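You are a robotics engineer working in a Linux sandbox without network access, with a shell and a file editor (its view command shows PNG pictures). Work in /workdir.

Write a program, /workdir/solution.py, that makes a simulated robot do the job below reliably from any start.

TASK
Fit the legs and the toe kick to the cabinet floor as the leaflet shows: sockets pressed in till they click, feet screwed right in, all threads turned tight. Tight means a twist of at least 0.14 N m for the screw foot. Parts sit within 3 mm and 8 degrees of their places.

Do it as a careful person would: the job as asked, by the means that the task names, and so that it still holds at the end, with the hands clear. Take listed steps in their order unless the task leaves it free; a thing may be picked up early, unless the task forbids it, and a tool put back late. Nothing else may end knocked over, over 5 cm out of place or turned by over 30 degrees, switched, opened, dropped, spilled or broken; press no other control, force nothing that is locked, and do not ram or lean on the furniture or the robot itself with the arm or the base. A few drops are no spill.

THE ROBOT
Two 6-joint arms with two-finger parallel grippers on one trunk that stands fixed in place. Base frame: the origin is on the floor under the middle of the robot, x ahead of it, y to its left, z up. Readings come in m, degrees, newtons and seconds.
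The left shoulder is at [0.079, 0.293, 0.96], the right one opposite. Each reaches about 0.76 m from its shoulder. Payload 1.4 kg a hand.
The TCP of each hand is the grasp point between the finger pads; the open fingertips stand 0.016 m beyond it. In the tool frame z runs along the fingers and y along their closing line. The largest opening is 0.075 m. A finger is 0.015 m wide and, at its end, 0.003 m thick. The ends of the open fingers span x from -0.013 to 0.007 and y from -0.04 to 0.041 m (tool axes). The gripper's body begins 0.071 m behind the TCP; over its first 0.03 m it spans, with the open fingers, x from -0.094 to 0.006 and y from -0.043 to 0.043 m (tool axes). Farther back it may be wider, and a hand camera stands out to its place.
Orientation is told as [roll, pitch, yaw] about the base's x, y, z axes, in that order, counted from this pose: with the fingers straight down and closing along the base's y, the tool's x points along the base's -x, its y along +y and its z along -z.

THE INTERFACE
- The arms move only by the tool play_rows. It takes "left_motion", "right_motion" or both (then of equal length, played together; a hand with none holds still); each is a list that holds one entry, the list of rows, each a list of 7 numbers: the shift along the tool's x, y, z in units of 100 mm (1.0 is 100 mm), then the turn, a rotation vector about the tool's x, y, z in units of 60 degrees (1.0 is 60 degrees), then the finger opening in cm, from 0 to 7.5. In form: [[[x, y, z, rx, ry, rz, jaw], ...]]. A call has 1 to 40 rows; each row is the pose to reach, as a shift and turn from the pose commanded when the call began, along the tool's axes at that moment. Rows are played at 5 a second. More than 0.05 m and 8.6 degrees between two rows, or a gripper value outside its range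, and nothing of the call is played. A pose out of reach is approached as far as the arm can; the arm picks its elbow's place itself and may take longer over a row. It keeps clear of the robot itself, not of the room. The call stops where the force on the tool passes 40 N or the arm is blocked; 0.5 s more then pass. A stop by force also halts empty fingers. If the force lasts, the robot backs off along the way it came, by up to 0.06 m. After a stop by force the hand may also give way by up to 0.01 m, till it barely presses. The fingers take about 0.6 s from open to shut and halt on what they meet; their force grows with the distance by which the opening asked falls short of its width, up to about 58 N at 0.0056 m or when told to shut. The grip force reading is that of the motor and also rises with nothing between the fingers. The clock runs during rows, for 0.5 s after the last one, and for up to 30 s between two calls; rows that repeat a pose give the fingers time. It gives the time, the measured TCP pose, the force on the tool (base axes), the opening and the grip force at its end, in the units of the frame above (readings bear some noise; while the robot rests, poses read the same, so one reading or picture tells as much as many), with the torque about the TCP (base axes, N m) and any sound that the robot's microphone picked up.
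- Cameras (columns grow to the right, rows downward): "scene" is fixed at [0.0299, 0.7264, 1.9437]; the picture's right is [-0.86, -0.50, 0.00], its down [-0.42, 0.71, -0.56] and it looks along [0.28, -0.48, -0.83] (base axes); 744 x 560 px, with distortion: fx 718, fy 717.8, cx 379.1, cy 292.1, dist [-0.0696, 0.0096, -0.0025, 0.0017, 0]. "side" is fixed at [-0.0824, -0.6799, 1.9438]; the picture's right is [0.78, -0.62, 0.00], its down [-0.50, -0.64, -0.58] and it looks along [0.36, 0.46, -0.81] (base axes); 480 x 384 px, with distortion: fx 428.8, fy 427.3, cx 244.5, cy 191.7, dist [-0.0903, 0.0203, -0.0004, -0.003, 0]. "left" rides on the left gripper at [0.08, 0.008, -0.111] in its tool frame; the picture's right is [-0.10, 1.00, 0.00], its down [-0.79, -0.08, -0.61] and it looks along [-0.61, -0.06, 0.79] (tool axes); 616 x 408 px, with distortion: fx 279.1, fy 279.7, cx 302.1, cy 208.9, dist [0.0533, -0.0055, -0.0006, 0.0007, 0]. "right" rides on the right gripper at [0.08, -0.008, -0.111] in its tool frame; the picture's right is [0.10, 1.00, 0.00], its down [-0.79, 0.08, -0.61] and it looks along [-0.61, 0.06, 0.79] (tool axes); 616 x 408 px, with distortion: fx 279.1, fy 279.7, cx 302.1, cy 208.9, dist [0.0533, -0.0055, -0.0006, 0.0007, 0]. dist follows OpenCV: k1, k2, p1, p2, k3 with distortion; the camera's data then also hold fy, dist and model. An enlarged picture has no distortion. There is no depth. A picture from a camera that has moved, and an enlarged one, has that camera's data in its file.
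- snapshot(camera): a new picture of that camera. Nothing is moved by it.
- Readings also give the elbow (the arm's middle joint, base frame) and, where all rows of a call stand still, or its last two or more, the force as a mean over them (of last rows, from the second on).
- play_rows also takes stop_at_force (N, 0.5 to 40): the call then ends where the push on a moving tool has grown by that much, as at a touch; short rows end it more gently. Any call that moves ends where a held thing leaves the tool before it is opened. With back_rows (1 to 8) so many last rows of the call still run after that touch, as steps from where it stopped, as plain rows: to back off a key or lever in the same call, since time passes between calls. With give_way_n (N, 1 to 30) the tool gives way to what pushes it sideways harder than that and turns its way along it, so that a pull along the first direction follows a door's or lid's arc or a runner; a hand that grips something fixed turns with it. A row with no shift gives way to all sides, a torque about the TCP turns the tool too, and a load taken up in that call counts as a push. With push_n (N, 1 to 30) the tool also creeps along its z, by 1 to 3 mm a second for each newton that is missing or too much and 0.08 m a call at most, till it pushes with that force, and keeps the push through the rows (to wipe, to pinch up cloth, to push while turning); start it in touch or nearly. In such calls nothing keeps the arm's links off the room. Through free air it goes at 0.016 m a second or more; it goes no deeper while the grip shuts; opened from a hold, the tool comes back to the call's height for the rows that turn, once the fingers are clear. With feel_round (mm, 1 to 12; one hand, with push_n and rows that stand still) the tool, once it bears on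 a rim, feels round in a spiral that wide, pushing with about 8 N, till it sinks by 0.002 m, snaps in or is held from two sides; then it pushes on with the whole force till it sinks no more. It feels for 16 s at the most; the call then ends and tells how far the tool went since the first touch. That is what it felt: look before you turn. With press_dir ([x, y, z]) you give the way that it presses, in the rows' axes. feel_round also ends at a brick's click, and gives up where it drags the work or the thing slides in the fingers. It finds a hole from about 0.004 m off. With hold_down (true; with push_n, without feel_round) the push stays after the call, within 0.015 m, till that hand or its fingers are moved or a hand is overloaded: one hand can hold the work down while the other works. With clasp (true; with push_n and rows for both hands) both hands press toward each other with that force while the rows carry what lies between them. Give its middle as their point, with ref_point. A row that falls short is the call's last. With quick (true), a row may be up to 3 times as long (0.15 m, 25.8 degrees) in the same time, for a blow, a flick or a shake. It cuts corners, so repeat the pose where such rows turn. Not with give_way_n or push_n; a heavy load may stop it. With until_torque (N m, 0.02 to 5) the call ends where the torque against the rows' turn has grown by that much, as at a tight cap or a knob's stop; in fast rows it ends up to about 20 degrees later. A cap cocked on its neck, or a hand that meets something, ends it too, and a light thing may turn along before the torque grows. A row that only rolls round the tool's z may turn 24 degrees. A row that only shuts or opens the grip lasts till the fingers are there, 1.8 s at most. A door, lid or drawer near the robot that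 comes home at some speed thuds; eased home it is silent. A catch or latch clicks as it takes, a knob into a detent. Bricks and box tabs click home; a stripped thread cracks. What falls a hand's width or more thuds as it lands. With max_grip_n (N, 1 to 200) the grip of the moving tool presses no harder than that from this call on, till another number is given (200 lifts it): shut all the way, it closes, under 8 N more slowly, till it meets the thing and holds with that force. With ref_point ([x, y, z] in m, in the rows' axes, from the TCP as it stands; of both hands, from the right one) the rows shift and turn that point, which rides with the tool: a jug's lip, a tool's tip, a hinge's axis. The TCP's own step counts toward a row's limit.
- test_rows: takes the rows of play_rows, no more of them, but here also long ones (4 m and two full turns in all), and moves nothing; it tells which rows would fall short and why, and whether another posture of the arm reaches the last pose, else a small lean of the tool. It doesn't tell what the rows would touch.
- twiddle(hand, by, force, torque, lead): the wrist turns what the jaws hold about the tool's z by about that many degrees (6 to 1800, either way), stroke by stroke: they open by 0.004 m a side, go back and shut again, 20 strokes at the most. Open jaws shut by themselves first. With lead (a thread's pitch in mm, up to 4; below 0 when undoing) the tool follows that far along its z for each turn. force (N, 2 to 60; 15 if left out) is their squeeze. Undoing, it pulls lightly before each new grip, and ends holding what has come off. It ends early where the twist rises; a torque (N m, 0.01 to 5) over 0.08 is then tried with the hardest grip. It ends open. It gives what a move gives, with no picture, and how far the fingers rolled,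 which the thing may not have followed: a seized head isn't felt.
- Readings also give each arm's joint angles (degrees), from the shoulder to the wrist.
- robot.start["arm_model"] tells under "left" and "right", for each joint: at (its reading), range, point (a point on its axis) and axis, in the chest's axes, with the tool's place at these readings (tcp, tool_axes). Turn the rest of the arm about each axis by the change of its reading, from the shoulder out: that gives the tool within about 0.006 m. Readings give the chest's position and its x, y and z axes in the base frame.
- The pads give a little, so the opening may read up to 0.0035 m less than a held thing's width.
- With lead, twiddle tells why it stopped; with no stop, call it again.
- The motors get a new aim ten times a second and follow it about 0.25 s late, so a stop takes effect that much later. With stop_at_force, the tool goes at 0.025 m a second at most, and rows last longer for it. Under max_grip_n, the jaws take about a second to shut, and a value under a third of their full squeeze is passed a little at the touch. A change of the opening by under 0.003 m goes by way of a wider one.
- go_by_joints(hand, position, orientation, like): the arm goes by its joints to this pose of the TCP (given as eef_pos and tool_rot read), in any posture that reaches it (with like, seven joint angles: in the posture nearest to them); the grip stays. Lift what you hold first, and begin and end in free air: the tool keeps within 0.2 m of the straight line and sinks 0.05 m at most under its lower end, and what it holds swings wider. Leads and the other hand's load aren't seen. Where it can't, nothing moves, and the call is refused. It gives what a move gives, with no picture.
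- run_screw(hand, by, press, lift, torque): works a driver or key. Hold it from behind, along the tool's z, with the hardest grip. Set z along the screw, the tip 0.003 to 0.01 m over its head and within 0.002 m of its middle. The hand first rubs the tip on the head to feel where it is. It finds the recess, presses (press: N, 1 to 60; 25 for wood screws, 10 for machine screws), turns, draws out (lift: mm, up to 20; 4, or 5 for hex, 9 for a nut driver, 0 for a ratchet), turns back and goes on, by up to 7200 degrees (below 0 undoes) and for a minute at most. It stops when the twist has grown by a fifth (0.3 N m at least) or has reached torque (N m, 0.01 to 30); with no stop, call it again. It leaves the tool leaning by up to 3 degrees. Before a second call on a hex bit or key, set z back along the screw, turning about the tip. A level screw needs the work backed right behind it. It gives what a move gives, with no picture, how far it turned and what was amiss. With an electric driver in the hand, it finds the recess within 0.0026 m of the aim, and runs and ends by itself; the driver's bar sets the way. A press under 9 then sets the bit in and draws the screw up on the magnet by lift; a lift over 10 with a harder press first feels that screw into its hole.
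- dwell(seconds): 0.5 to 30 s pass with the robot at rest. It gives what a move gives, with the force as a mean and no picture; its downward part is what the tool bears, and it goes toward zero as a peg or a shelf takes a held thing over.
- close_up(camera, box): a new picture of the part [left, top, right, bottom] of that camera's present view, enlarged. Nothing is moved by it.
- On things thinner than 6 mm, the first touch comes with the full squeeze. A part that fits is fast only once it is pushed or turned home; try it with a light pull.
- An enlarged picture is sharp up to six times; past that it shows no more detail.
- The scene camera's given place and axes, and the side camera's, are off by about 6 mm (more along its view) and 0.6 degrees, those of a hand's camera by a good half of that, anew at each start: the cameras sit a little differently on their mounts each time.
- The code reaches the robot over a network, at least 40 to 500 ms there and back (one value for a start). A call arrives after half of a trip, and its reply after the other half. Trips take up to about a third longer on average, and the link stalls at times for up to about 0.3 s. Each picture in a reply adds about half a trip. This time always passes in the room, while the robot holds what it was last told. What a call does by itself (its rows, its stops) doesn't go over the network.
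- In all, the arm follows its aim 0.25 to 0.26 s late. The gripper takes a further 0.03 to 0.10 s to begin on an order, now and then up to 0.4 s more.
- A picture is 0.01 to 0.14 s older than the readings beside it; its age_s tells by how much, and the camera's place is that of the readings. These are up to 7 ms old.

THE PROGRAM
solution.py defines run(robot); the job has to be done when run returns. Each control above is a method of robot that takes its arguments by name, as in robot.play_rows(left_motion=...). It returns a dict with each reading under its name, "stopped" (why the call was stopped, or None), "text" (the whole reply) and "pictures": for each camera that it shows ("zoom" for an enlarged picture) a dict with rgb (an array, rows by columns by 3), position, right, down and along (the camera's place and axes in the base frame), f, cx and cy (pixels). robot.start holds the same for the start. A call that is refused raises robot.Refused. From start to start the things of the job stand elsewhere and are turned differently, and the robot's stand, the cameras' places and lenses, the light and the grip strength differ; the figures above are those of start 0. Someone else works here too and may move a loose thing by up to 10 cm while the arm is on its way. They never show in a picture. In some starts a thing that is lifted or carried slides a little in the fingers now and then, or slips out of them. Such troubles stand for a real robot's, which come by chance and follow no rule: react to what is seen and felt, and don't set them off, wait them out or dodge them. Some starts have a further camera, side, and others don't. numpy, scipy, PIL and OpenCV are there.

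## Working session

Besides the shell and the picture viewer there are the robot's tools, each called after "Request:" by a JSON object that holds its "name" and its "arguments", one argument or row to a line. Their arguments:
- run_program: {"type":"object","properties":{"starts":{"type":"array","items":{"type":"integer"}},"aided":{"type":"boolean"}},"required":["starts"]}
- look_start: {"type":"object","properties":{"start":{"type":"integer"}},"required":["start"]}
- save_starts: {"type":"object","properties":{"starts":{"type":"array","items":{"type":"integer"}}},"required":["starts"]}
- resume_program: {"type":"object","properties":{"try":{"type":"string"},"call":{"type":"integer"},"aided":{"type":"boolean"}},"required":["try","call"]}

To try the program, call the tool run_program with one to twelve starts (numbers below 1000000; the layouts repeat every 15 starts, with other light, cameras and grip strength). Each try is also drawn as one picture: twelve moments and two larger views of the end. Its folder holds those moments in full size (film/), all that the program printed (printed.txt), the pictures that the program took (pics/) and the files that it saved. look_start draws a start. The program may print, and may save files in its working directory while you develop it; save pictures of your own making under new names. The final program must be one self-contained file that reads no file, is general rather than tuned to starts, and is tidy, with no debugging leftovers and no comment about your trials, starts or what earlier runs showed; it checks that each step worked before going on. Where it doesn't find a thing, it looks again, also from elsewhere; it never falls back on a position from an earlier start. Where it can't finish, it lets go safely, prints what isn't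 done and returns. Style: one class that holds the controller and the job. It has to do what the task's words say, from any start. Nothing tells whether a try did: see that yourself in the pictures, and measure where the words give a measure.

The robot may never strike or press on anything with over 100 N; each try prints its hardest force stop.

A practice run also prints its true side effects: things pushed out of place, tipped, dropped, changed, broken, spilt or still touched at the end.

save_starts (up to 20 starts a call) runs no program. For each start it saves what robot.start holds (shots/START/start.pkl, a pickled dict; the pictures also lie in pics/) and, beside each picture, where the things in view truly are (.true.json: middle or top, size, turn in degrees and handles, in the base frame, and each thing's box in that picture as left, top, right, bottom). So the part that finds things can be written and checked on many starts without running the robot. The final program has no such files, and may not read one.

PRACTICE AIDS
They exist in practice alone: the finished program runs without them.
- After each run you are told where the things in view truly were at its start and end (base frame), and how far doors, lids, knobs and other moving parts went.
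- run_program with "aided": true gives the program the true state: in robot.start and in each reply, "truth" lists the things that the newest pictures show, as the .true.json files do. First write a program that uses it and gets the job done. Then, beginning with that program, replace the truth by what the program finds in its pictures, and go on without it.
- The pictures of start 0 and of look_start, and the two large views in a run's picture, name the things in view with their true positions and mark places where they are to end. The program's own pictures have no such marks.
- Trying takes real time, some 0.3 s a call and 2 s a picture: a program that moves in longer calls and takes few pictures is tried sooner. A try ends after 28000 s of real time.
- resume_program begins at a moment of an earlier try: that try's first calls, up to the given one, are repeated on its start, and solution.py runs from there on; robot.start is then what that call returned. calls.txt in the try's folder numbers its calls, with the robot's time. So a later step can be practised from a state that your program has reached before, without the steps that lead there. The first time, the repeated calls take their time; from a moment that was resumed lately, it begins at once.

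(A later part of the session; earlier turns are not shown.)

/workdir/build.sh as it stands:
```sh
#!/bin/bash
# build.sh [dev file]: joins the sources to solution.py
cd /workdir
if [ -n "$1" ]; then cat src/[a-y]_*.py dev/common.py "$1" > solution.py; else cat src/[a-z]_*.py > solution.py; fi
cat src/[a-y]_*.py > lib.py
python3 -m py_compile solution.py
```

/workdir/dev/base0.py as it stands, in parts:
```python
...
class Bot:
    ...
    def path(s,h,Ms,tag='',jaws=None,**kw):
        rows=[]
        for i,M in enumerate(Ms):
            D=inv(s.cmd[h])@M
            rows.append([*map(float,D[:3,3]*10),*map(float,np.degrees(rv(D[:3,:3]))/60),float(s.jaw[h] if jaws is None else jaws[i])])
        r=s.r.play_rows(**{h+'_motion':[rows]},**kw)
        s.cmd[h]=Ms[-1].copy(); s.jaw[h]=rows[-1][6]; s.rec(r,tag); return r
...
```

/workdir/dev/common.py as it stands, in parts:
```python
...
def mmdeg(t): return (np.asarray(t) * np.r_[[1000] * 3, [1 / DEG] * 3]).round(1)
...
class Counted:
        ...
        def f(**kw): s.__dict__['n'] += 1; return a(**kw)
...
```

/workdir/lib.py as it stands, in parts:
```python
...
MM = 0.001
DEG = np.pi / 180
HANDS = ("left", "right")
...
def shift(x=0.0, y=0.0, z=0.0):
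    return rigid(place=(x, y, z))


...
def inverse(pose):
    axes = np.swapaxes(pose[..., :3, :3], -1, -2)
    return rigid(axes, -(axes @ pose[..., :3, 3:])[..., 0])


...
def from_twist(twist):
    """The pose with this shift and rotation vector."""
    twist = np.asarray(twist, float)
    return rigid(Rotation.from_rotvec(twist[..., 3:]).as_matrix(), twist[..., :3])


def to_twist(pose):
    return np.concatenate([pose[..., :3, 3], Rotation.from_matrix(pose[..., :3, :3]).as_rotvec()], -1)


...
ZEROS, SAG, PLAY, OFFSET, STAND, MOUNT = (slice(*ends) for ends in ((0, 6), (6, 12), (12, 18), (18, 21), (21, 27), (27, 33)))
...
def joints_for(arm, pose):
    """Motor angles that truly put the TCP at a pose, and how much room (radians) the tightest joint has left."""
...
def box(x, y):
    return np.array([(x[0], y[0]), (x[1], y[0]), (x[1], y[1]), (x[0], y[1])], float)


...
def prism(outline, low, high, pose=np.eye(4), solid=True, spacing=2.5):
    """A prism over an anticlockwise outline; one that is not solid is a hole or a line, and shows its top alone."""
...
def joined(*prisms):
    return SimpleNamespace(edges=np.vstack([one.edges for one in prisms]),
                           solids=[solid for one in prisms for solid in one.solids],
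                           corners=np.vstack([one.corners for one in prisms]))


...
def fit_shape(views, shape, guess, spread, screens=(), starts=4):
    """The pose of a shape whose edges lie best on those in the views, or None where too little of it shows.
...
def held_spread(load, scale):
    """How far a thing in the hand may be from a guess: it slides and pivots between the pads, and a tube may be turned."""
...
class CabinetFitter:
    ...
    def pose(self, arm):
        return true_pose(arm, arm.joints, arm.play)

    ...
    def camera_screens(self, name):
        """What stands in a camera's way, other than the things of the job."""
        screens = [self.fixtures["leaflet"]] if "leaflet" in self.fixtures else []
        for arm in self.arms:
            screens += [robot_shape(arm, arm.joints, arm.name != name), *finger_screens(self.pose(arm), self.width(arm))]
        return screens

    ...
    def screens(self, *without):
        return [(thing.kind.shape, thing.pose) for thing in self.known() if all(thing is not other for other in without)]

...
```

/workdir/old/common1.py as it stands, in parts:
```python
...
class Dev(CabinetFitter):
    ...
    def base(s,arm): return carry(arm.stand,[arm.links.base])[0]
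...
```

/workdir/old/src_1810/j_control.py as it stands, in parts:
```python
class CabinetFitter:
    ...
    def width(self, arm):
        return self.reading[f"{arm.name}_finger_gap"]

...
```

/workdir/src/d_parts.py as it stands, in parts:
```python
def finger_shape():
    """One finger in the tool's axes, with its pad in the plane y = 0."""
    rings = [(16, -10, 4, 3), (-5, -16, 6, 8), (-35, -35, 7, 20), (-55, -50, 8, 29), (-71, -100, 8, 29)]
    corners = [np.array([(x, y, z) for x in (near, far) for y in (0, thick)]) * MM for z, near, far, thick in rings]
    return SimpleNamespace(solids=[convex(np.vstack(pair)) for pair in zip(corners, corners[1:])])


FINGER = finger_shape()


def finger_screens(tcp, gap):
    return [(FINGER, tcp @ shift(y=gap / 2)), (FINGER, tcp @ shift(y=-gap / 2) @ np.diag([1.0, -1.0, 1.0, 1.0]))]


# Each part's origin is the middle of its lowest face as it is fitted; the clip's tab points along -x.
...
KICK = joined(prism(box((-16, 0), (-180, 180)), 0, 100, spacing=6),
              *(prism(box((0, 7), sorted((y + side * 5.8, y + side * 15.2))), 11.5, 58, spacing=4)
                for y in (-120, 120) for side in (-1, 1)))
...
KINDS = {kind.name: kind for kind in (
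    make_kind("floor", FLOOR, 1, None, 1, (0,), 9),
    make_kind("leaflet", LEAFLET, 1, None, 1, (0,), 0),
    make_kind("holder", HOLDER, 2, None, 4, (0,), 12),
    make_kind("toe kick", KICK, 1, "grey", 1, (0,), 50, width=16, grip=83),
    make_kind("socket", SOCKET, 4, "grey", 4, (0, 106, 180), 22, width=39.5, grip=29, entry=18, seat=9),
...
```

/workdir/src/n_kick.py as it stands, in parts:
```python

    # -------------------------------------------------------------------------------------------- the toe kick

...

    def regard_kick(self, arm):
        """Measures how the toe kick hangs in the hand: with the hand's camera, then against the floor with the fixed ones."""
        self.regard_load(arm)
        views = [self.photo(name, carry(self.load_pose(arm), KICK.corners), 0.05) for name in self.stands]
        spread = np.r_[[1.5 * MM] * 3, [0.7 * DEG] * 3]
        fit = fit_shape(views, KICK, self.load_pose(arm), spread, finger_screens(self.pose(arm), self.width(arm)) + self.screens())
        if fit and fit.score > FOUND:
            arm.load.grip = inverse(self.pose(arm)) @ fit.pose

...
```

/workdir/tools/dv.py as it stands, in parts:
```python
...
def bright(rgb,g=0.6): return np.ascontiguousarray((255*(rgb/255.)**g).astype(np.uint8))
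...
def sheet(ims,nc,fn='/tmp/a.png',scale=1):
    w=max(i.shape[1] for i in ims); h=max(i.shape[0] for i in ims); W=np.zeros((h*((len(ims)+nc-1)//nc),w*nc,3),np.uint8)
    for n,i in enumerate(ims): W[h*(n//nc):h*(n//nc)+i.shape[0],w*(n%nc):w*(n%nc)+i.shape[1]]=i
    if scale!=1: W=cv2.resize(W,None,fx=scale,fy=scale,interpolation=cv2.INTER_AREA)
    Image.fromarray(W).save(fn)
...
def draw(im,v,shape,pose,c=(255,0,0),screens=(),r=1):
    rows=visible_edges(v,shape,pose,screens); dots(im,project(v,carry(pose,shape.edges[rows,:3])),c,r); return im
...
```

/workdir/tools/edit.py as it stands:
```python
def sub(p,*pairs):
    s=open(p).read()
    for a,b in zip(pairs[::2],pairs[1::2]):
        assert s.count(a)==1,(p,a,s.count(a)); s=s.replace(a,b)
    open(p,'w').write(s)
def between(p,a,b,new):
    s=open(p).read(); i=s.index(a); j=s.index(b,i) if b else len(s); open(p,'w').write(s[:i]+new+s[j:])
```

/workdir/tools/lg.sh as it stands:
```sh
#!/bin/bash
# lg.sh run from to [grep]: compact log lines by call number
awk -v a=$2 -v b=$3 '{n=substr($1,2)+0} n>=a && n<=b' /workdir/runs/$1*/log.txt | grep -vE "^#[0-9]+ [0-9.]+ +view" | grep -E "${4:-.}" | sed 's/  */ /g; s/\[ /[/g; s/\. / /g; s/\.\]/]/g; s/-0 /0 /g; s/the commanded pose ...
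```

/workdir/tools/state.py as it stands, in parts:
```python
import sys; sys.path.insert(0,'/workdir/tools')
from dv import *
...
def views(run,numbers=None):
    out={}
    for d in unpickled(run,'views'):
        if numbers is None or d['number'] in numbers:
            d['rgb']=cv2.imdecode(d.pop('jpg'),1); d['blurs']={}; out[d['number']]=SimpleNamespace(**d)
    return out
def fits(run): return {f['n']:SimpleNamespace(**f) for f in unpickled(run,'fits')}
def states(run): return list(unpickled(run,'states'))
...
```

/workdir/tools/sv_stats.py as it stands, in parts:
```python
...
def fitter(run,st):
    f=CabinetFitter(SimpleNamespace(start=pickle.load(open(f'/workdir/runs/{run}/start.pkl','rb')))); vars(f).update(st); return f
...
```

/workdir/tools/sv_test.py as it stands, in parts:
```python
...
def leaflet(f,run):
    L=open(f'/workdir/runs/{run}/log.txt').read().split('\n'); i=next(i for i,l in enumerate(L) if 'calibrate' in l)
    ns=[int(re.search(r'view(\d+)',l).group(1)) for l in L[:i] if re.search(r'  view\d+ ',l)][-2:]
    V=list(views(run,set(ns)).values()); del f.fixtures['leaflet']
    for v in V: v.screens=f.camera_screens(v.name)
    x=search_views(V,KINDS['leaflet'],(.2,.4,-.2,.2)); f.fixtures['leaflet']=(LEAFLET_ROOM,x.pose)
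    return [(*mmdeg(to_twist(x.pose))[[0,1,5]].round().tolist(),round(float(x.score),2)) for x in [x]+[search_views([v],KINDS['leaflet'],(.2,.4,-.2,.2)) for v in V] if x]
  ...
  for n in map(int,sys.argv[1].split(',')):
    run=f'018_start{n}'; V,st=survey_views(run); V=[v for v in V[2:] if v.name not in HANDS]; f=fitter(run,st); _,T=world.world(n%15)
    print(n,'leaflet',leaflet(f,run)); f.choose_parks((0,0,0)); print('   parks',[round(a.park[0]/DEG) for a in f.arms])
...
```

```bash
cd /workdir; export OMP_NUM_THREADS=1 OPENBLAS_NUM_THREADS=1; cat > /tmp/t.py <<'E'
import sys; sys.path.insert(0,'/workdir/tools')
from state import *
ims=[]
for run,n in (('018_start33',179),('018_start31',127),('018_start33',180),('018_start31',128)):
    v=views(run,{n})[n]; st=[s for k,s in states(run)][-1]; arm=st['arms'][HANDS.index(v.name)]
    tcp=v.pose@inverse(arm.mount@from_twist(arm.errors[MOUNT])); im=bright(v.rgb); v.screens=[]
    draw(im,v,joined(prism(box((-94,6),(-43,43)),-101,-71)),tcp,(255,0,0),(),1); draw(im,v,joined(prism(box((-30,6),(-14,14)),-71,-62)),tcp,(0,255,0),(),1); ims.append(im)
sheet(ims,2,scale=1)
E
python3 /tmp/t.py
```

```text
(no output)
```

View /tmp/a.png

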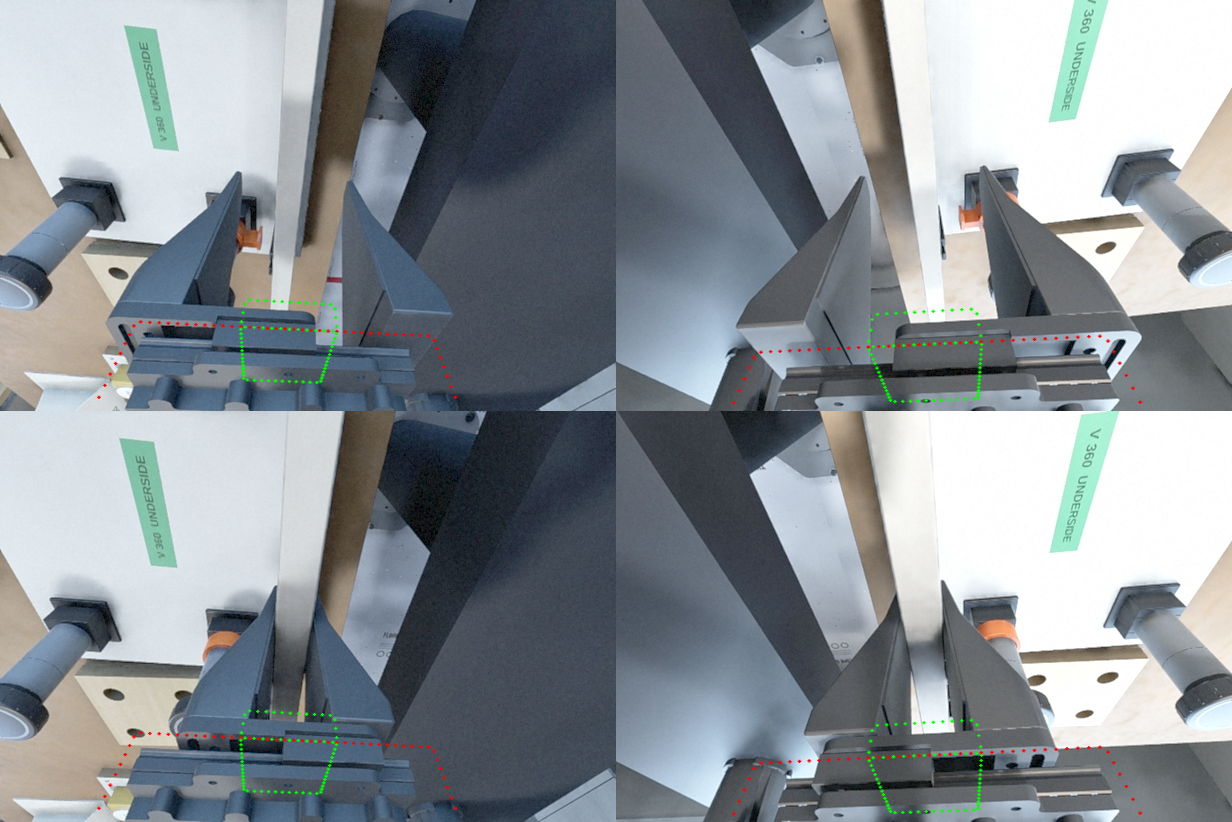

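```bash
cd /workdir; export OMP_NUM_THREADS=1 OPENBLAS_NUM_THREADS=1; python3 - <<'E'
import sys; sys.path.insert(0,'tools')
from edit import *
sub('src/d_parts.py','''FINGER = finger_shape()


def finger_screens(tcp, gap):
    return [(FINGER, tcp @ shift(y=gap / 2)), (FINGER, tcp @ shift(y=-gap / 2) @ np.diag([1.0, -1.0, 1.0, 1.0]))]
''','''FINGER = finger_shape()
PALM = prism(box((-94, 7), (-45, 45)), -101, -62, spacing=200)


def gripper_screens(tcp, gap):
    return [(PALM, tcp), (FINGER, tcp @ shift(y=gap / 2)), (FINGER, tcp @ shift(y=-gap / 2) @ np.diag([1.0, -1.0, 1.0, 1.0]))]
''')
sub('src/j_control.py','*finger_screens(','*gripper_screens(')
sub('src/n_kick.py','finger_screens(','gripper_screens(')
E
./build.sh; cat tools/sv_stats.py | head -30; cat > /tmp/t.py <<'E'
import sys,re; sys.path.insert(0,'/workdir/tools')
from sv_test import *
ims=[]
for n in (31,32,33,35,36,42):
    run=f'018_start{n}'; F=fits(run); S=states(run)
    for k,ft in F.items():
        if ft.who[0]!='regard_kick': continue
        first=[g for g in F.values() if g.views==[ft.views[0]-1]][0]
        V=views(run,{ft.views[0]-1,*ft.views}); hv,*fv=V.values()
        L=open(f'/workdir/runs/{run}/log.txt').read(); call=int(re.search(r'#(\d+) \S+ +fit%d '%k,L).group(1))
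        st=[s for c,s in S if c<=call][-1]; f=fitter(run,st); arm=f.arms[HANDS.index(hv.name)]
        for a in f.arms: a.joints=np.array([np.sign(a.links.base[1])*62,-12,112,70,0,0])*DEG
        tcp=hv.pose@inverse(arm.mount@from_twist(arm.errors[MOUNT])); arm.joints=joints_for(arm,tcp)[0]; f.reading=dict(f.reading); f.reading[arm.name+'_finger_gap']=0.0158
        for v in V.values(): v.screens=f.camera_screens(v.name)
        f.loose=[t for t in f.loose if t.kind.name!='toe kick']; load=SimpleNamespace(kind=KINDS['toe kick'],grip=inverse(tcp)@first.guess)
        print(n,'#',call,'guess',mmdeg(to_twist(first.guess)))
        for name,vs in (('all',[hv,*fv]),('fixed',fv),(fv[0].name,[hv,fv[0]]),(fv[1].name,[hv,fv[1]])):
            for sc in (1,3)[:2 if name=='all' else 1]:
                x=fit_shape(vs,KICK,first.guess,held_spread(load,sc),f.screens(),3*sc)
                print('     ',name,sc,x and (mmdeg(to_twist(x.pose)),round(float(x.score),2),int(x.count)))
E
timeout 550 python3 /tmp/t.py 2>&1 | sed 's/array(//; s/  */ /g'
```

```text
import sys,time; sys.path.insert(0,'/workdir/tools')
from sv import *
import world, lib
def fitter(run,st):
    f=CabinetFitter(SimpleNamespace(start=pickle.load(open(f'/workdir/runs/{run}/start.pkl','rb')))); vars(f).update(st); return f
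if __name__=='__main__':
  for n in map(int,sys.argv[1].split(',')):
    run=f'018_start{n}'; V,st=survey_views(run); V=[v for v in V[2:] if v.name not in HANDS]; f=fitter(run,st); _,T=world.world(n%15)
    for v in V: v.screens=f.camera_screens(v.name)
    f.loose=[t for t in f.loose if t.kind.large]; t0=time.process_time(); out=[]
    for name in LEG_PARTS:
        kind=KINDS[name]; fits=[]
        for tilts in (kind.tilts[:1],kind.tilts[1:]):
            for v in V if tilts else ():
                for x in search_view(v,kind,tilts,BENCH_AREA,f.grounds(),f.known(),9): x.view=v; fits.append(x)
            if tilts==kind.tilts[:1]: f.accept(fits,CERTAIN)
        fits.sort(key=lambda x:-x.merit); seen=[]
        for x in fits:
            if x.score<0.5 or any(np.linalg.norm(middle_of(x)-middle_of(y))<0.012 and abs(lean(x.pose)-lean(y.pose))<0.3 for y in seen): continue
            seen.append(x); d,t=min(((np.linalg.norm((middle_of(t)-middle_of(x))[:2]),t) for t in T if t.kind is kind),key=lambda e:e[0])
            ok=d<0.02 and abs(lean(x.pose)/DEG-t.tilt)<15
            f0=f.loose; f.loose=[y for y in f0 if np.linalg.norm(middle_of(x)-middle_of(y))>0.012]; sc={}
            for v in V:
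                sp=resting_spread(x.pose,2*MM,2*MM,5*DEG,20*DEG*(name=='tube')); y=fit_shape([v],kind.shape,x.pose,sp,[*f.grounds()[:1],*f.screens()],2)
                if y and shows_enough(y,kind,0.7): sc[v.name]=max(sc.get(v.name,0),round(float(y.score),2))
            f.loose=f0; out.append((name,ok,round(lean(x.pose)/DEG),(middle_of(x)*1000).round().astype(int).tolist(),round(float(x.score),2),round(float(x.rough),2),sc,round(d*1000),round(x.count)))
    pickle.dump((out,[(t.kind.name,t.tilt,middle_of(t)) for t in T]),open(f'/tmp/sv{n}.pkl','wb')); print(n,'%.0fs'%(time.process_time()-t0),flush=True)
31 # 597 guess [-126.6 6.21 56.22 1.42 -1.52 0.33]
 all 1 ([-127.43, -0.67, 59.91, -1. , -1.8 , 0.24]), 0.45, 347)
 all 3 ([-130. , 0.87, 64.84, 0.42, 0.29, 0.4 ]), 0.67, 323)
 fixed 1 ([-130.53, 3.52, 59.03, 2.81, 0.33, 0.14]), 0.4, 286)
 scene 1 ([-127.44, -0.64, 59.92, -0.97, -1.77, 0.21]), 0.45, 345)
 side 1 ([-127.64, 2.64, 60.04, -0.87, -1.51, 0.05]), 0.75, 57)
31 # 625 guess [-126.06 0.62 56.63 -0.14 0.03 -0.03]
 all 1 ([-125.95, -2.67, 60.47, -0.42, 0.03, 0.17]), 0.72, 457)
 all 3 ([-126.06, -2.61, 60.47, -0.42, 0.09, 0.14]), 0.72, 458)
 fixed 1 ([-125.89, -2.78, 60.55, -0.44, 0.11, 0.19]), 0.72, 422)
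 scene 1 ([-129.22, -0.81, 59.92, -0.24, 1.65, -0.15]), 0.74, 343)
 side 1 ([-126. , -1.34, 59.72, 0.32, 0.03, 0.24]), 0.86, 146)
32 # 603 guess [-123.59 8.23 56.24 1.45 -2.4 -0.09]
 all 1 ([-123.77, 6.37, 57.67, 1.22, -2.3 , 0.84]), 0.82, 236)
 all 3 ([-124.17, 7.85, 59.1 , 2.09, -2.29, 1.08]), 0.82, 237)
 fixed 1 ([-124.24, 7.14, 59.43, 1.9 , -2.37, 1.01]), 0.89, 202)
 scene 1 ([-123.91, 3.43, 58. , 1.24, -2.19, 0.9 ]), 0.81, 140)
 side 1 ([-123.46, 5.2 , 58.17, 0.95, -2.24, 0.58]), 0.91, 131)
32 # 632 guess [-126.82 -0.1 51.93 0.4 0.3 0.08]
 all 1 ([-126.6 , -2.76, 52.29, 0.31, 0.23, 0.01]), 0.8, 128)
 all 3 ([-126.74, -4.41, 52.06, -0.07, 0.22, -0.19]), 0.83, 128)
 fixed 1 ([-127.04, -3.83, 52.73, -0.06, 0.21, -0.24]), 0.82, 91)
 scene 1 ([-126.6 , -2.76, 52.29, 0.31, 0.23, 0.01]), 0.8, 128)
 side 1 ([-126.65, 1.55, 51.58, 1.47, 0.35, 0.2 ]), 0.97, 38)
33 # 254 guess [-131.47 -8.03 59.54 -1.7 -1.31 -0.18]
 all 1 ([-131.4 , 2.56, 63.07, 0.58, -1.88, 0.2 ]), 0.48, 457)
 all 3 ([-133.03, 3.09, 67.71, -1.45, -0.64, -0.02]), 0.7, 453)
 fixed 1 ([-133.01, -7.08, 68.14, -1.35, -0.54, -0.11]), 0.57, 406)
 scene 1 ([-134.04, -11.67, 66.63, -3.3 , -0.32, 1.1 ]), 0.53, 350)
 side 1 ([-131.05, -6.37, 61.99, -1.91, -1.28, -0.23]), 0.7, 162)
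33 # 830 guess [-125.69 0.48 55.85 0.09 -0.01 -0.08]
 all 1 ([-127.15, 11.27, 59.48, 0.91, 0.84, -0.22]), 0.8, 314)
 all 3 ([-127.33, 11.64, 59.23, 0.92, 0.89, -0.24]), 0.8, 314)
 fixed 1 ([-127.07, 5.63, 59.01, -0.79, 0.8 , 0.77]), 0.61, 284)
 scene 1 ([-127.15, 11.27, 59.48, 0.91, 0.84, -0.22]), 0.8, 314)
 side 1 ([-126.03, 1. , 56.31, 0.44, -0.1 , -0.19]), 0.89, 29)
33 # 867 guess [-126.09 -0.35 55.61 -0.2 0.06 -0.11]
 all 1 ([-127.33, 2.77, 56.69, 1.03, 0.43, 0.08]), 0.53, 318)
 all 3 ([-126.28, 16.24, 59.1 , 2.71, 0.36, -0.77]), 0.79, 308)
 fixed 1 ([-125.1 , 9.53, 59.42, 1.38, -0.33, 0.28]), 0.61, 282)
 scene 1 ([-127.33, 2.77, 56.69, 1.03, 0.43, 0.08]), 0.53, 318)
 side 1 ([-126.16, -0.21, 57.08, -0.08, 0.07, -0.42]), 0.88, 31)
33 # 899 guess [-124.79 2.28 57.11 0.09 -0.18 -0.2 ]
 all 1 ([-128.71, 11.53, 60.53, 4.62, 1.92, 0.4 ]), 0.5, 310)
 all 3 ([-128.73, 1.76, 59.78, 5.22, 2.01, 0.09]), 0.48, 320)
 fixed 1 ([-123.35, 8.57, 60.69, 2.18, -1.23, 1.88]), 0.5, 266)
 scene 1 ([-128.71, 11.53, 60.53, 4.62, 1.92, 0.4 ]), 0.5, 310)
 side 1 ([-124.8 , 4.99, 57.78, 1.86, -0.17, -0.18]), 0.83, 33)
33 # 924 guess [-139.04 -6.62 44.85 -1.2 0.77 -0.09]
 all 1 ([-141.01, 4.75, 46.28, 4.23, 1.75, 1.36]), 0.48, 313)
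 all 3 ([-139.55, 17.51, 50.51, 10.37, 1.91, -1.99]), 0.55, 318)
 fixed 1 ([-134.65, 4.97, 47.41, 2.7 , -1.41, 1.97]), 0.51, 281)
 scene 1 ([-141.01, 4.75, 46.28, 4.23, 1.75, 1.36]), 0.48, 313)
 side 1 ([-138.98, -2.49, 44.46, 1.51, 0.77, -0.02]), 0.84, 33)
33 # 986 guess [-130.26 -2.77 50.74 -0.61 -0.92 0.01]
 all 1 ([-130.82, -4.36, 53.85, -0.73, -0.36, 0.19]), 0.71, 471)
 all 3 ([-128.71, 0.45, 47.67, 3.07, -0.85, 1.28]), 0.43, 483)
 fixed 1 ([-130.78, -4.2 , 54.3 , -0.82, -0.73, 0.14]), 0.73, 421)
 scene 1 ([-131.79, -2.92, 52.93, -0.64, 0.14, 0.06]), 0.75, 321)
 side 1 ([-130.31, -5.39, 52.74, -0.74, -0.68, 0.18]), 0.8, 186)
33 # 1014 guess [-125.32 0.33 56.59 0.11 0.04 -0.04]
 all 1 ([-126.6 , 3.09, 56.31, 0.59, 0.72, -0.12]), 0.81, 309)
 all 3 ([-126.74, 3.38, 56.08, 0.6 , 0.74, -0.14]), 0.81, 309)
 fixed 1 ([-126.73, 3.39, 56.08, 0.61, 0.71, -0.13]), 0.81, 279)
 scene 1 ([-126.6 , 3.09, 56.31, 0.59, 0.72, -0.12]), 0.81, 309)
 side 1 ([-125.4 , -0.89, 57.63, -0.69, 0.04, 0.12]), 0.95, 30)
35 # 546 guess [-130.47 4.92 53.04 0.79 -1. 0.26]
 all 1 ([-133.2 , 1.5 , 60.22, 0.57, 0.56, 0.22]), 0.64, 299)
 all 3 ([-133.5 , 11.96, 60.16, 0.37, 0.5 , 0.51]), 0.78, 255)
 fixed 1 ([-134.23, 2.14, 59.42, 0.66, 0.41, 0.08]), 0.61, 269)
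 scene 1 ([-133.2 , 1.5 , 60.22, 0.57, 0.56, 0.22]), 0.64, 299)
 side 1 ([-131.06, 2. , 56.09, -1.16, -1.09, 0.78]), 0.69, 34)
35 # 600 guess [-124.81 -0.64 54.41 0.11 0.06 -0.01]
 all 1 ([-125.49, -0.92, 56.81, -0.14, 0.02, 0.05]), 0.81, 450)
 all 3 ([-125.5 , -0.92, 56.82, -0.15, 0.03, 0.05]), 0.81, 452)
 fixed 1 ([-125.49, -0.94, 56.83, -0.15, 0.04, 0.06]), 0.8, 411)
 scene 1 ([-125.56, -1.08, 56.87, -0.24, 0.14, 0.2 ]), 0.82, 306)
 side 1 ([-125.28, -0.15, 55.72, 0.31, -0.14, -0.01]), 0.84, 183)
36 # 543 guess [-129.07 -7.11 56.34 -1.33 -1.25 -0.14]
 all 1 ([-131.43, -10.36, 59.57, -0.86, -0.5 , -0.33]), 0.67, 453)
 all 3 ([-131.42, -10.27, 59.67, -0.79, -0.06, -0.59]), 0.68, 440)
 fixed 1 ([-131.78, -10.22, 59.34, -0.87, -0.21, -0.42]), 0.72, 401)
 scene 1 ([-130.23, -11.43, 60.57, -1.02, -0.33, -0.17]), 0.69, 379)
 side 1 ([-129.48, -7.31, 57.23, -1.48, -1.57, -0.17]), 0.89, 125)
36 # 641 guess [-125.59 -0.12 55.46 0. 0. 0.22]
 all 1 ([-126. , 3.65, 59.84, 0.13, 0.71, 0.57]), 0.67, 446)
 all 3 ([-125.95, 3.66, 59.9 , 0.15, 0.73, 0.55]), 0.67, 447)
 fixed 1 ([-126.37, 3.73, 59.7 , 0.12, 0.91, 0.56]), 0.69, 401)
 scene 1 ([-126.77, 4.33, 59.35, 0.27, 0.88, 0.38]), 0.7, 333)
 side 1 ([-125.2 , 0.7 , 61.11, -0.33, 0.13, 0.32]), 0.79, 159)
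42 # 741 guess [-118.95 0.32 58.28 0.18 -3.13 -0.28]
 all 1 ([-119.33, 4.39, 61.7 , 0.37, -2.91, -0.32]), 0.65, 426)
 all 3 ([-120.05, 3.25, 64.98, -1.19, -2.93, -0.63]), 0.66, 412)
 fixed 1 ([-119.77, 3.79, 63.38, -0.46, -2.87, -0.5 ]), 0.72, 369)
 scene 1 ([-119.73, 3.64, 63.35, 0.03, -3.02, -0.48]), 0.82, 203)
 side 1 ([-119.86, 4.75, 61.41, 0.54, -2.56, -0.34]), 0.57, 275)
42 # 769 guess [-125.02 0.84 54.86 -0.13 -0.08 0.17]
 all 1 ([-123.89, 1.13, 57.74, 0.65, -0.34, 0.03]), 0.6, 415)
 all 3 ([-123.88, 0.97, 57.89, 0.59, -0.23, 0.07]), 0.62, 416)
 fixed 1 ([-124.01, 0.51, 57.96, 0.24, 0.19, 0.12]), 0.7, 366)
 scene 1 ([-124.19, 1.8 , 59.74, 0.28, -0.46, -0.03]), 0.73, 152)
 side 1 ([-126.25, 2.09, 55.22, 0.51, 0.36, -0.17]), 0.74, 289)
```

```bash
cd /workdir; export OMP_NUM_THREADS=1 OPENBLAS_NUM_THREADS=1; cat > /tmp/t2.py <<'E'
import sys; sys.path.insert(0,'/workdir/tools')
from state import *
ims=[]
for run,n,t in (('018_start33',181,[-127.15, 11.27, 59.48, 0.91, 0.84, -0.22]),('018_start31',129,[-125.89, -2.78, 60.55, -0.44, 0.11, 0.19]),('018_start35',128,[-125.49, -0.94, 56.83, -0.15, 0.04, 0.06]),('018_start36',122,[-126.37, 3.73, 59.7 , 0.12, 0.91, 0.56])):
    v=views(run,{n})[n]; im=bright(v.rgb); v.screens=[]
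    draw(im,v,KICK,from_twist(np.array(t)*np.r_[[MM]*3,[DEG]*3]),(255,0,0),(),0.7); ims.append(im)
sheet(ims,2,scale=1.2)
E
python3 /tmp/t2.py
```

```text
(no output)
```

View /tmp/a.png

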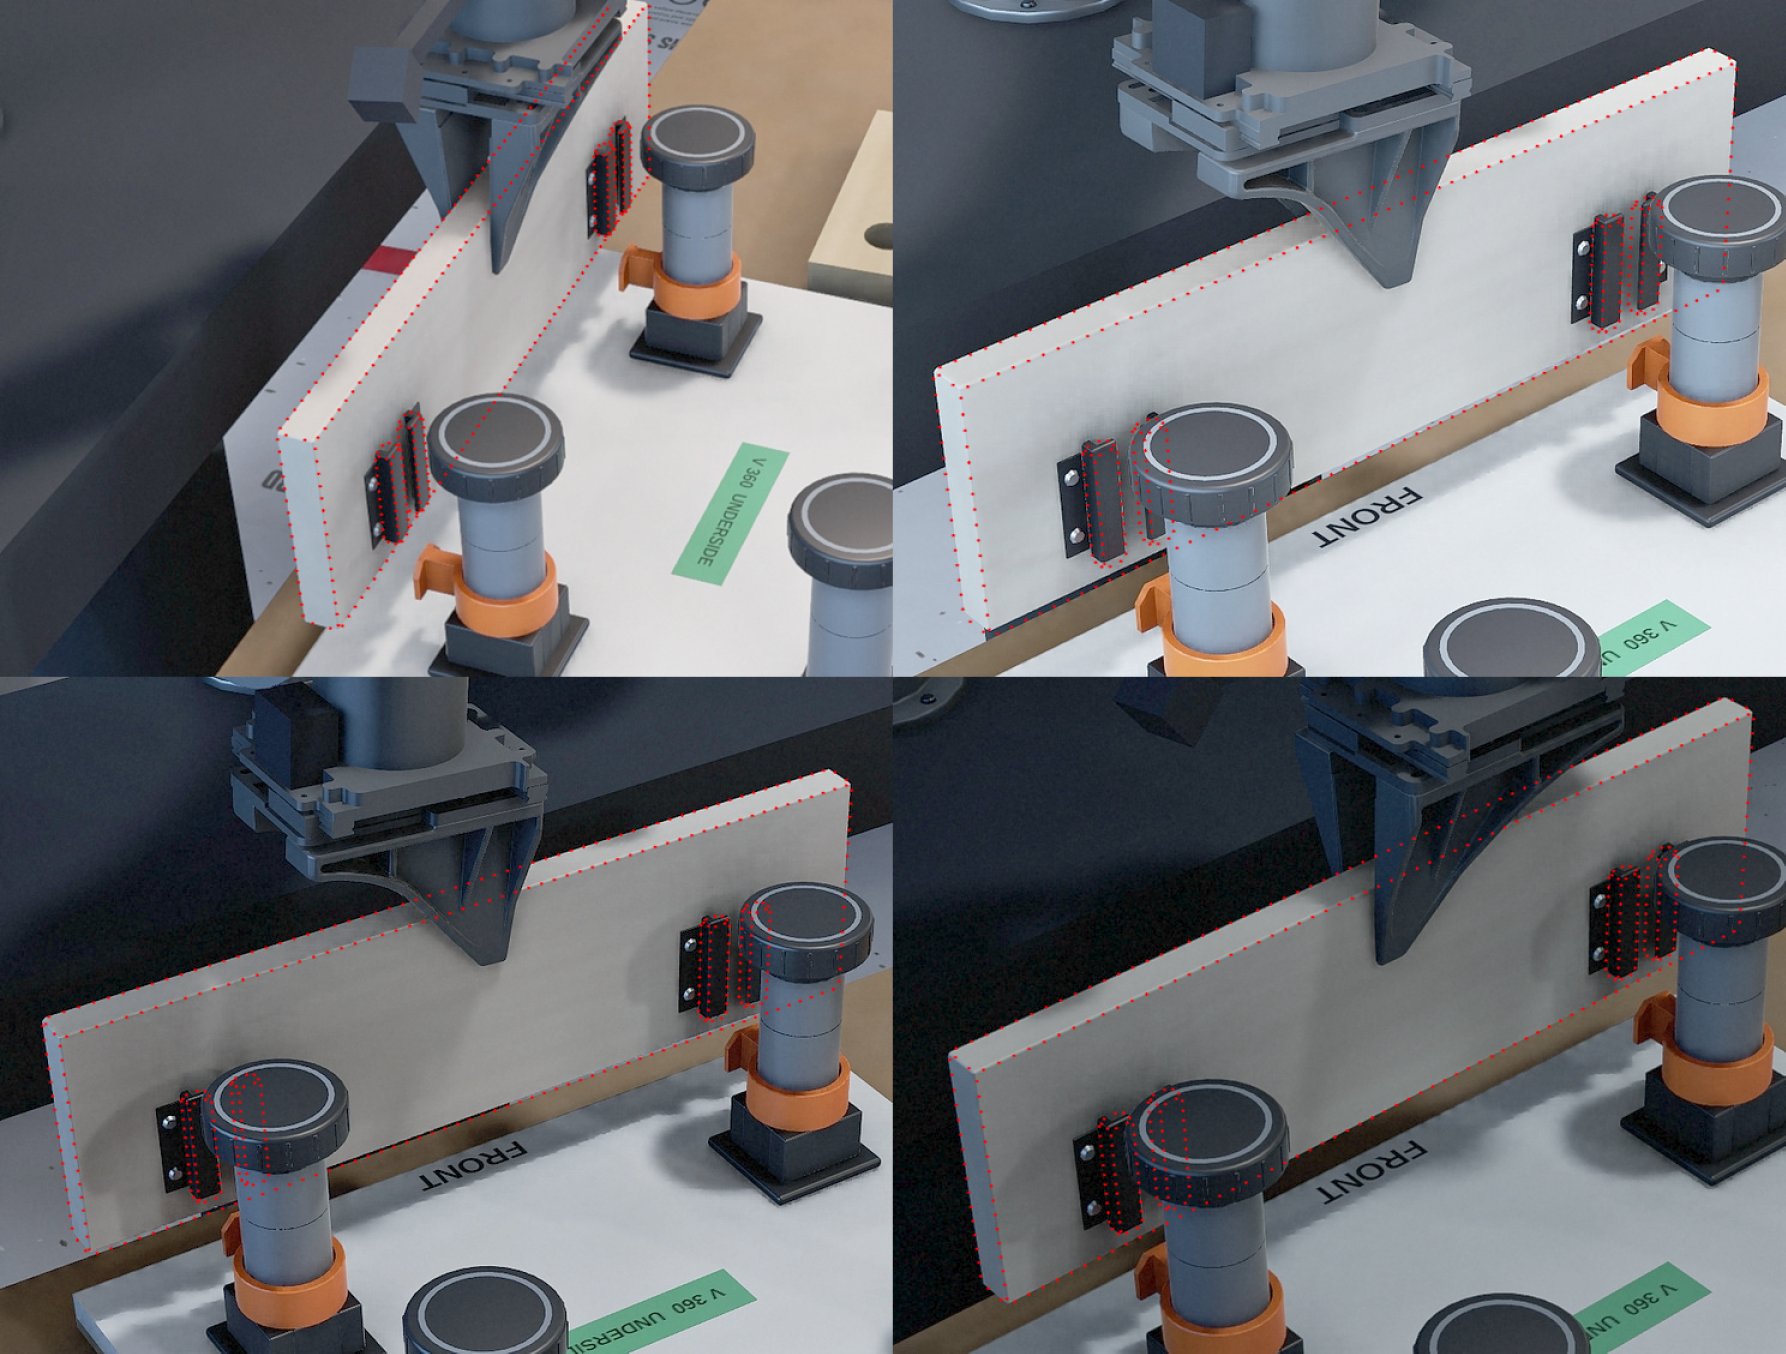

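```bash
cd /workdir; Q='s/F \[.*gap [0-9.]+ [0-9.]+//' W=220 tools/lg.sh 018_start42 710 716; Q='s/F \[.*gap [0-9.]+ [0-9.]+//' W=220 tools/lg.sh 018_start35 594 612;
```

```text
#710 1206.1 r travel<take_kick 22 tcp [202.2 -84.6 131.4] off [0.3 -4.6 1.2 0.2 -0.3 -0.6]  q [8 65 36 41 -19 -65] e [0.3 1.01 -1.97 1.34 0 -0.28]
#711 1206.1 fit140 refit<look_closely KICK v[124] moved [-3.6 1.1 2.9 -0.1 -0.2 0.4] at [209 -76.8 3 -0.2 -0.6 -16.7] score 0.81 n 109
#711 1206.1 GRASP right toe kick [209 -77 53] pitch 42 joints [8 65 46 31 -19 -66]
#712 1207.8 r move<close_on 2 tcp [196.3 -82.1 110.2] off [-1.8 -3.3 -9.4 -0.2 1.4 -0.5]  q [8 66 40 39 -19 -66] e [0.26 -0.46 -0.63 -0.09 -0.15 -0.4 ]
#713 1209.5 r move<close_on 5 tcp [199.3 -79.1 93 ] off [1.2 -0.3 4.9 -0.1 -0.6 -0.1]  q [8 65 47 31 -19 -66] e [0.11 0.63 -1.4 0.68 -0.27 -0.34]
#714 1210.6 r settle<close_on 1 tcp [201 -78.2 95 ] off [2.9 0.7 6.9 0.2 -0.6 0.1]  q [8 65 45 32 -19 -66] e [0.07 0.34 0.15 -0.21 -0.06 -0.27]
#715 1211.5 r settle<close_on 1 tcp [195.2 -79.1 81 ] off [-2.9 -0.2 -7 0 0.6 0 ]  q [8 65 47 30 -19 -66] e [-0.02 0.4 -1.51 0.78 -0.04 -0.33]
#715 1211.5 TROUBLE in next_step RuntimeError("the hand didn't get down to the toe kick") ['next_step:2104', 'next_step:2013', 'hang_kick:1923', 'stand_kick:1908', 'take_kick:1877', 'close_on:2113', 'close_on:1537']
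#716 1212.5 r let_go<work 1 tcp [193.7 -78.8 78 ] off [-1.4 -0.9 -3.1 -0.1 0.4 0.1]  q [8 65 48 30 -19 -66] e [0.05 0.17 -0.32 -0.18 0.01 -0.09]
#594 912.7 l move<hang_kick 4 load [-126.4 -2.6 54.4] off [-1.5 -1.6 -1.6 -0.3 0 -0.2]  q [-62 40 70 65 4 30] e [0.17 -0.91 -0.5 0.4 -0.02 0.01]
#595 913.5 l settle<hang_kick 1 load [-125.8 -2.1 54.6] off [-0.9 -1 -1.4 -0.3 0 -0.2]  q [-62 40 70 65 4 30] e [0.13 -0.82 -0.89 0.9 -0.15 -0.13]
#596 914.2 l settle<hang_kick 1 load [-126.7 0 56.1] off [-1.4 0.1 0.2 0.4 0.3 0 ]  q [-62 41 69 66 4 30] e [0.12 -1.17 -0.24 0.15 -0.22 0.03]
#597 915.0 l settle<hang_kick 1 load [-125.8 -1.3 54.5] off [-0.8 -0.7 -1.4 0 0.2 0 ]  q [-62 40 70 65 4 30] e [0.07 -1.32 -0.35 0.31 -0.31 0.1 ]
#598 915.0 fit125 regard_load<regard_kick KICK v[127] moved [-0.7 3.6 0.2 2.1 -0.2 -0.3] at [-125.5 3 54.6 2.2 -0.1 -0.3] score 0.73 n 74
#600 915.0 fit126 regard_kick<hang_kick KICK v[128, 129] moved [0.4 -3 0.3 -1.1 0 0.4] at [-125.2 0 54.9 1.1 -0.1 0.1] score 0.53 n 480
#601 916.5 l move<hang_kick 2 load [-126.1 1.6 50.7] off [-0.7 0.9 -5.2 0.9 0.3 0.2]  q [-62 40 71 64 4 30] e [0.07 -2.02 -0.07 -0.09 -0.04 0.25]
#602 917.3 l settle<hang_kick 1 load [-125.2 -0.5 54.7] off [-0.4 0.1 -1.3 0.1 0 -0.2]  q [-62 39 72 64 4 30] e [0.08 -1.86 -0.37 0.12 0 0.06]
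#603 918.1 l settle<hang_kick 1 load [-125.3 -0.4 54.7] off [-0.5 0.1 -1.3 0.1 0 -0.2]  q [-62 39 72 64 4 30] e [0.12 -1.86 -0.6 0.25 0.05 -0.01]
#604 918.9 l settle<hang_kick 1 load [-125.5 -2.3 57.4] off [-0.7 -0.9 1.3 -0.5 0 -0.1]  q [-62 39 72 63 4 30] e [0.02 -1.42 -0.94 0.57 -0.19 0.01]
#605 920.7 l slide_kick<hang_kick 6 load [-112.8 -1.8 63.2] off [-1.5 0.2 7.1 -0.9 -0.3 0.3]  q [-60 39 69 65 4 31] e [0.03 -0.38 -1.37 0.6 -0.08 0.36]
#606 922.0 l slide_kick<hang_kick 4 load [-110.7 -1.8 62.4] off [-10.8 1 4.7 -0.2 2 0.3]  q [-60 40 69 65 4 31] e [0.39 -0.99 -0.86 -1.02 -1.68 0.96]
#607 924.2 l slide_kick<hang_kick 8 load [-110.6 -3.5 54.7] off [-9.4 -1.8 16.7 -1.2 1.5 0.3]  q [-60 40 70 63 4 31] e [0.37 -0.14 0.43 -2.23 -1.74 0.94]
#608 925.8 l slide_kick<hang_kick 5 load [-112.4 -2.3 61.6] off [-0.8 -0.4 5.5 -0.8 -0.1 0.2]  q [-60 40 69 65 5 31] e [-0.04 -0.88 -0.91 0.43 -0.22 0.18]
#608 925.8 RESULT slide_kick False
#609 926.8 l move<hang_kick 2 load [-123.4 1.7 57.5] off [1.8 0.8 1.5 -0.3 0.3 0.2]  q [-62 39 72 64 5 30] e [-0.18 -1.68 -0.54 0.1 -0.35 -0.11]
#610 927.5 l settle<hang_kick 1 load [-124.3 1.8 57.1] off [0.7 0.7 1.1 -0.1 0.1 0 ]  q [-62 39 72 64 4 30] e [-0.18 -1.61 -0.52 -0.05 -0.48 -0.18]
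#611 928.3 l settle<hang_kick 1 load [-124.3 1.3 57.3] off [0.7 0.2 1.3 -0.2 0.2 0 ]  q [-62 39 72 64 4 30] e [-0.24 -1.53 -0.46 -0.16 -0.69 -0.27]
#612 929.1 l settle<hang_kick 1 load [-123.3 1.3 57 ] off [1.4 0.3 1 -0.2 -0.1 0.1]  q [-62 39 72 63 4 30] e [-0.3 -1.4 -0.55 -0.07 -0.72 -0.35]
```

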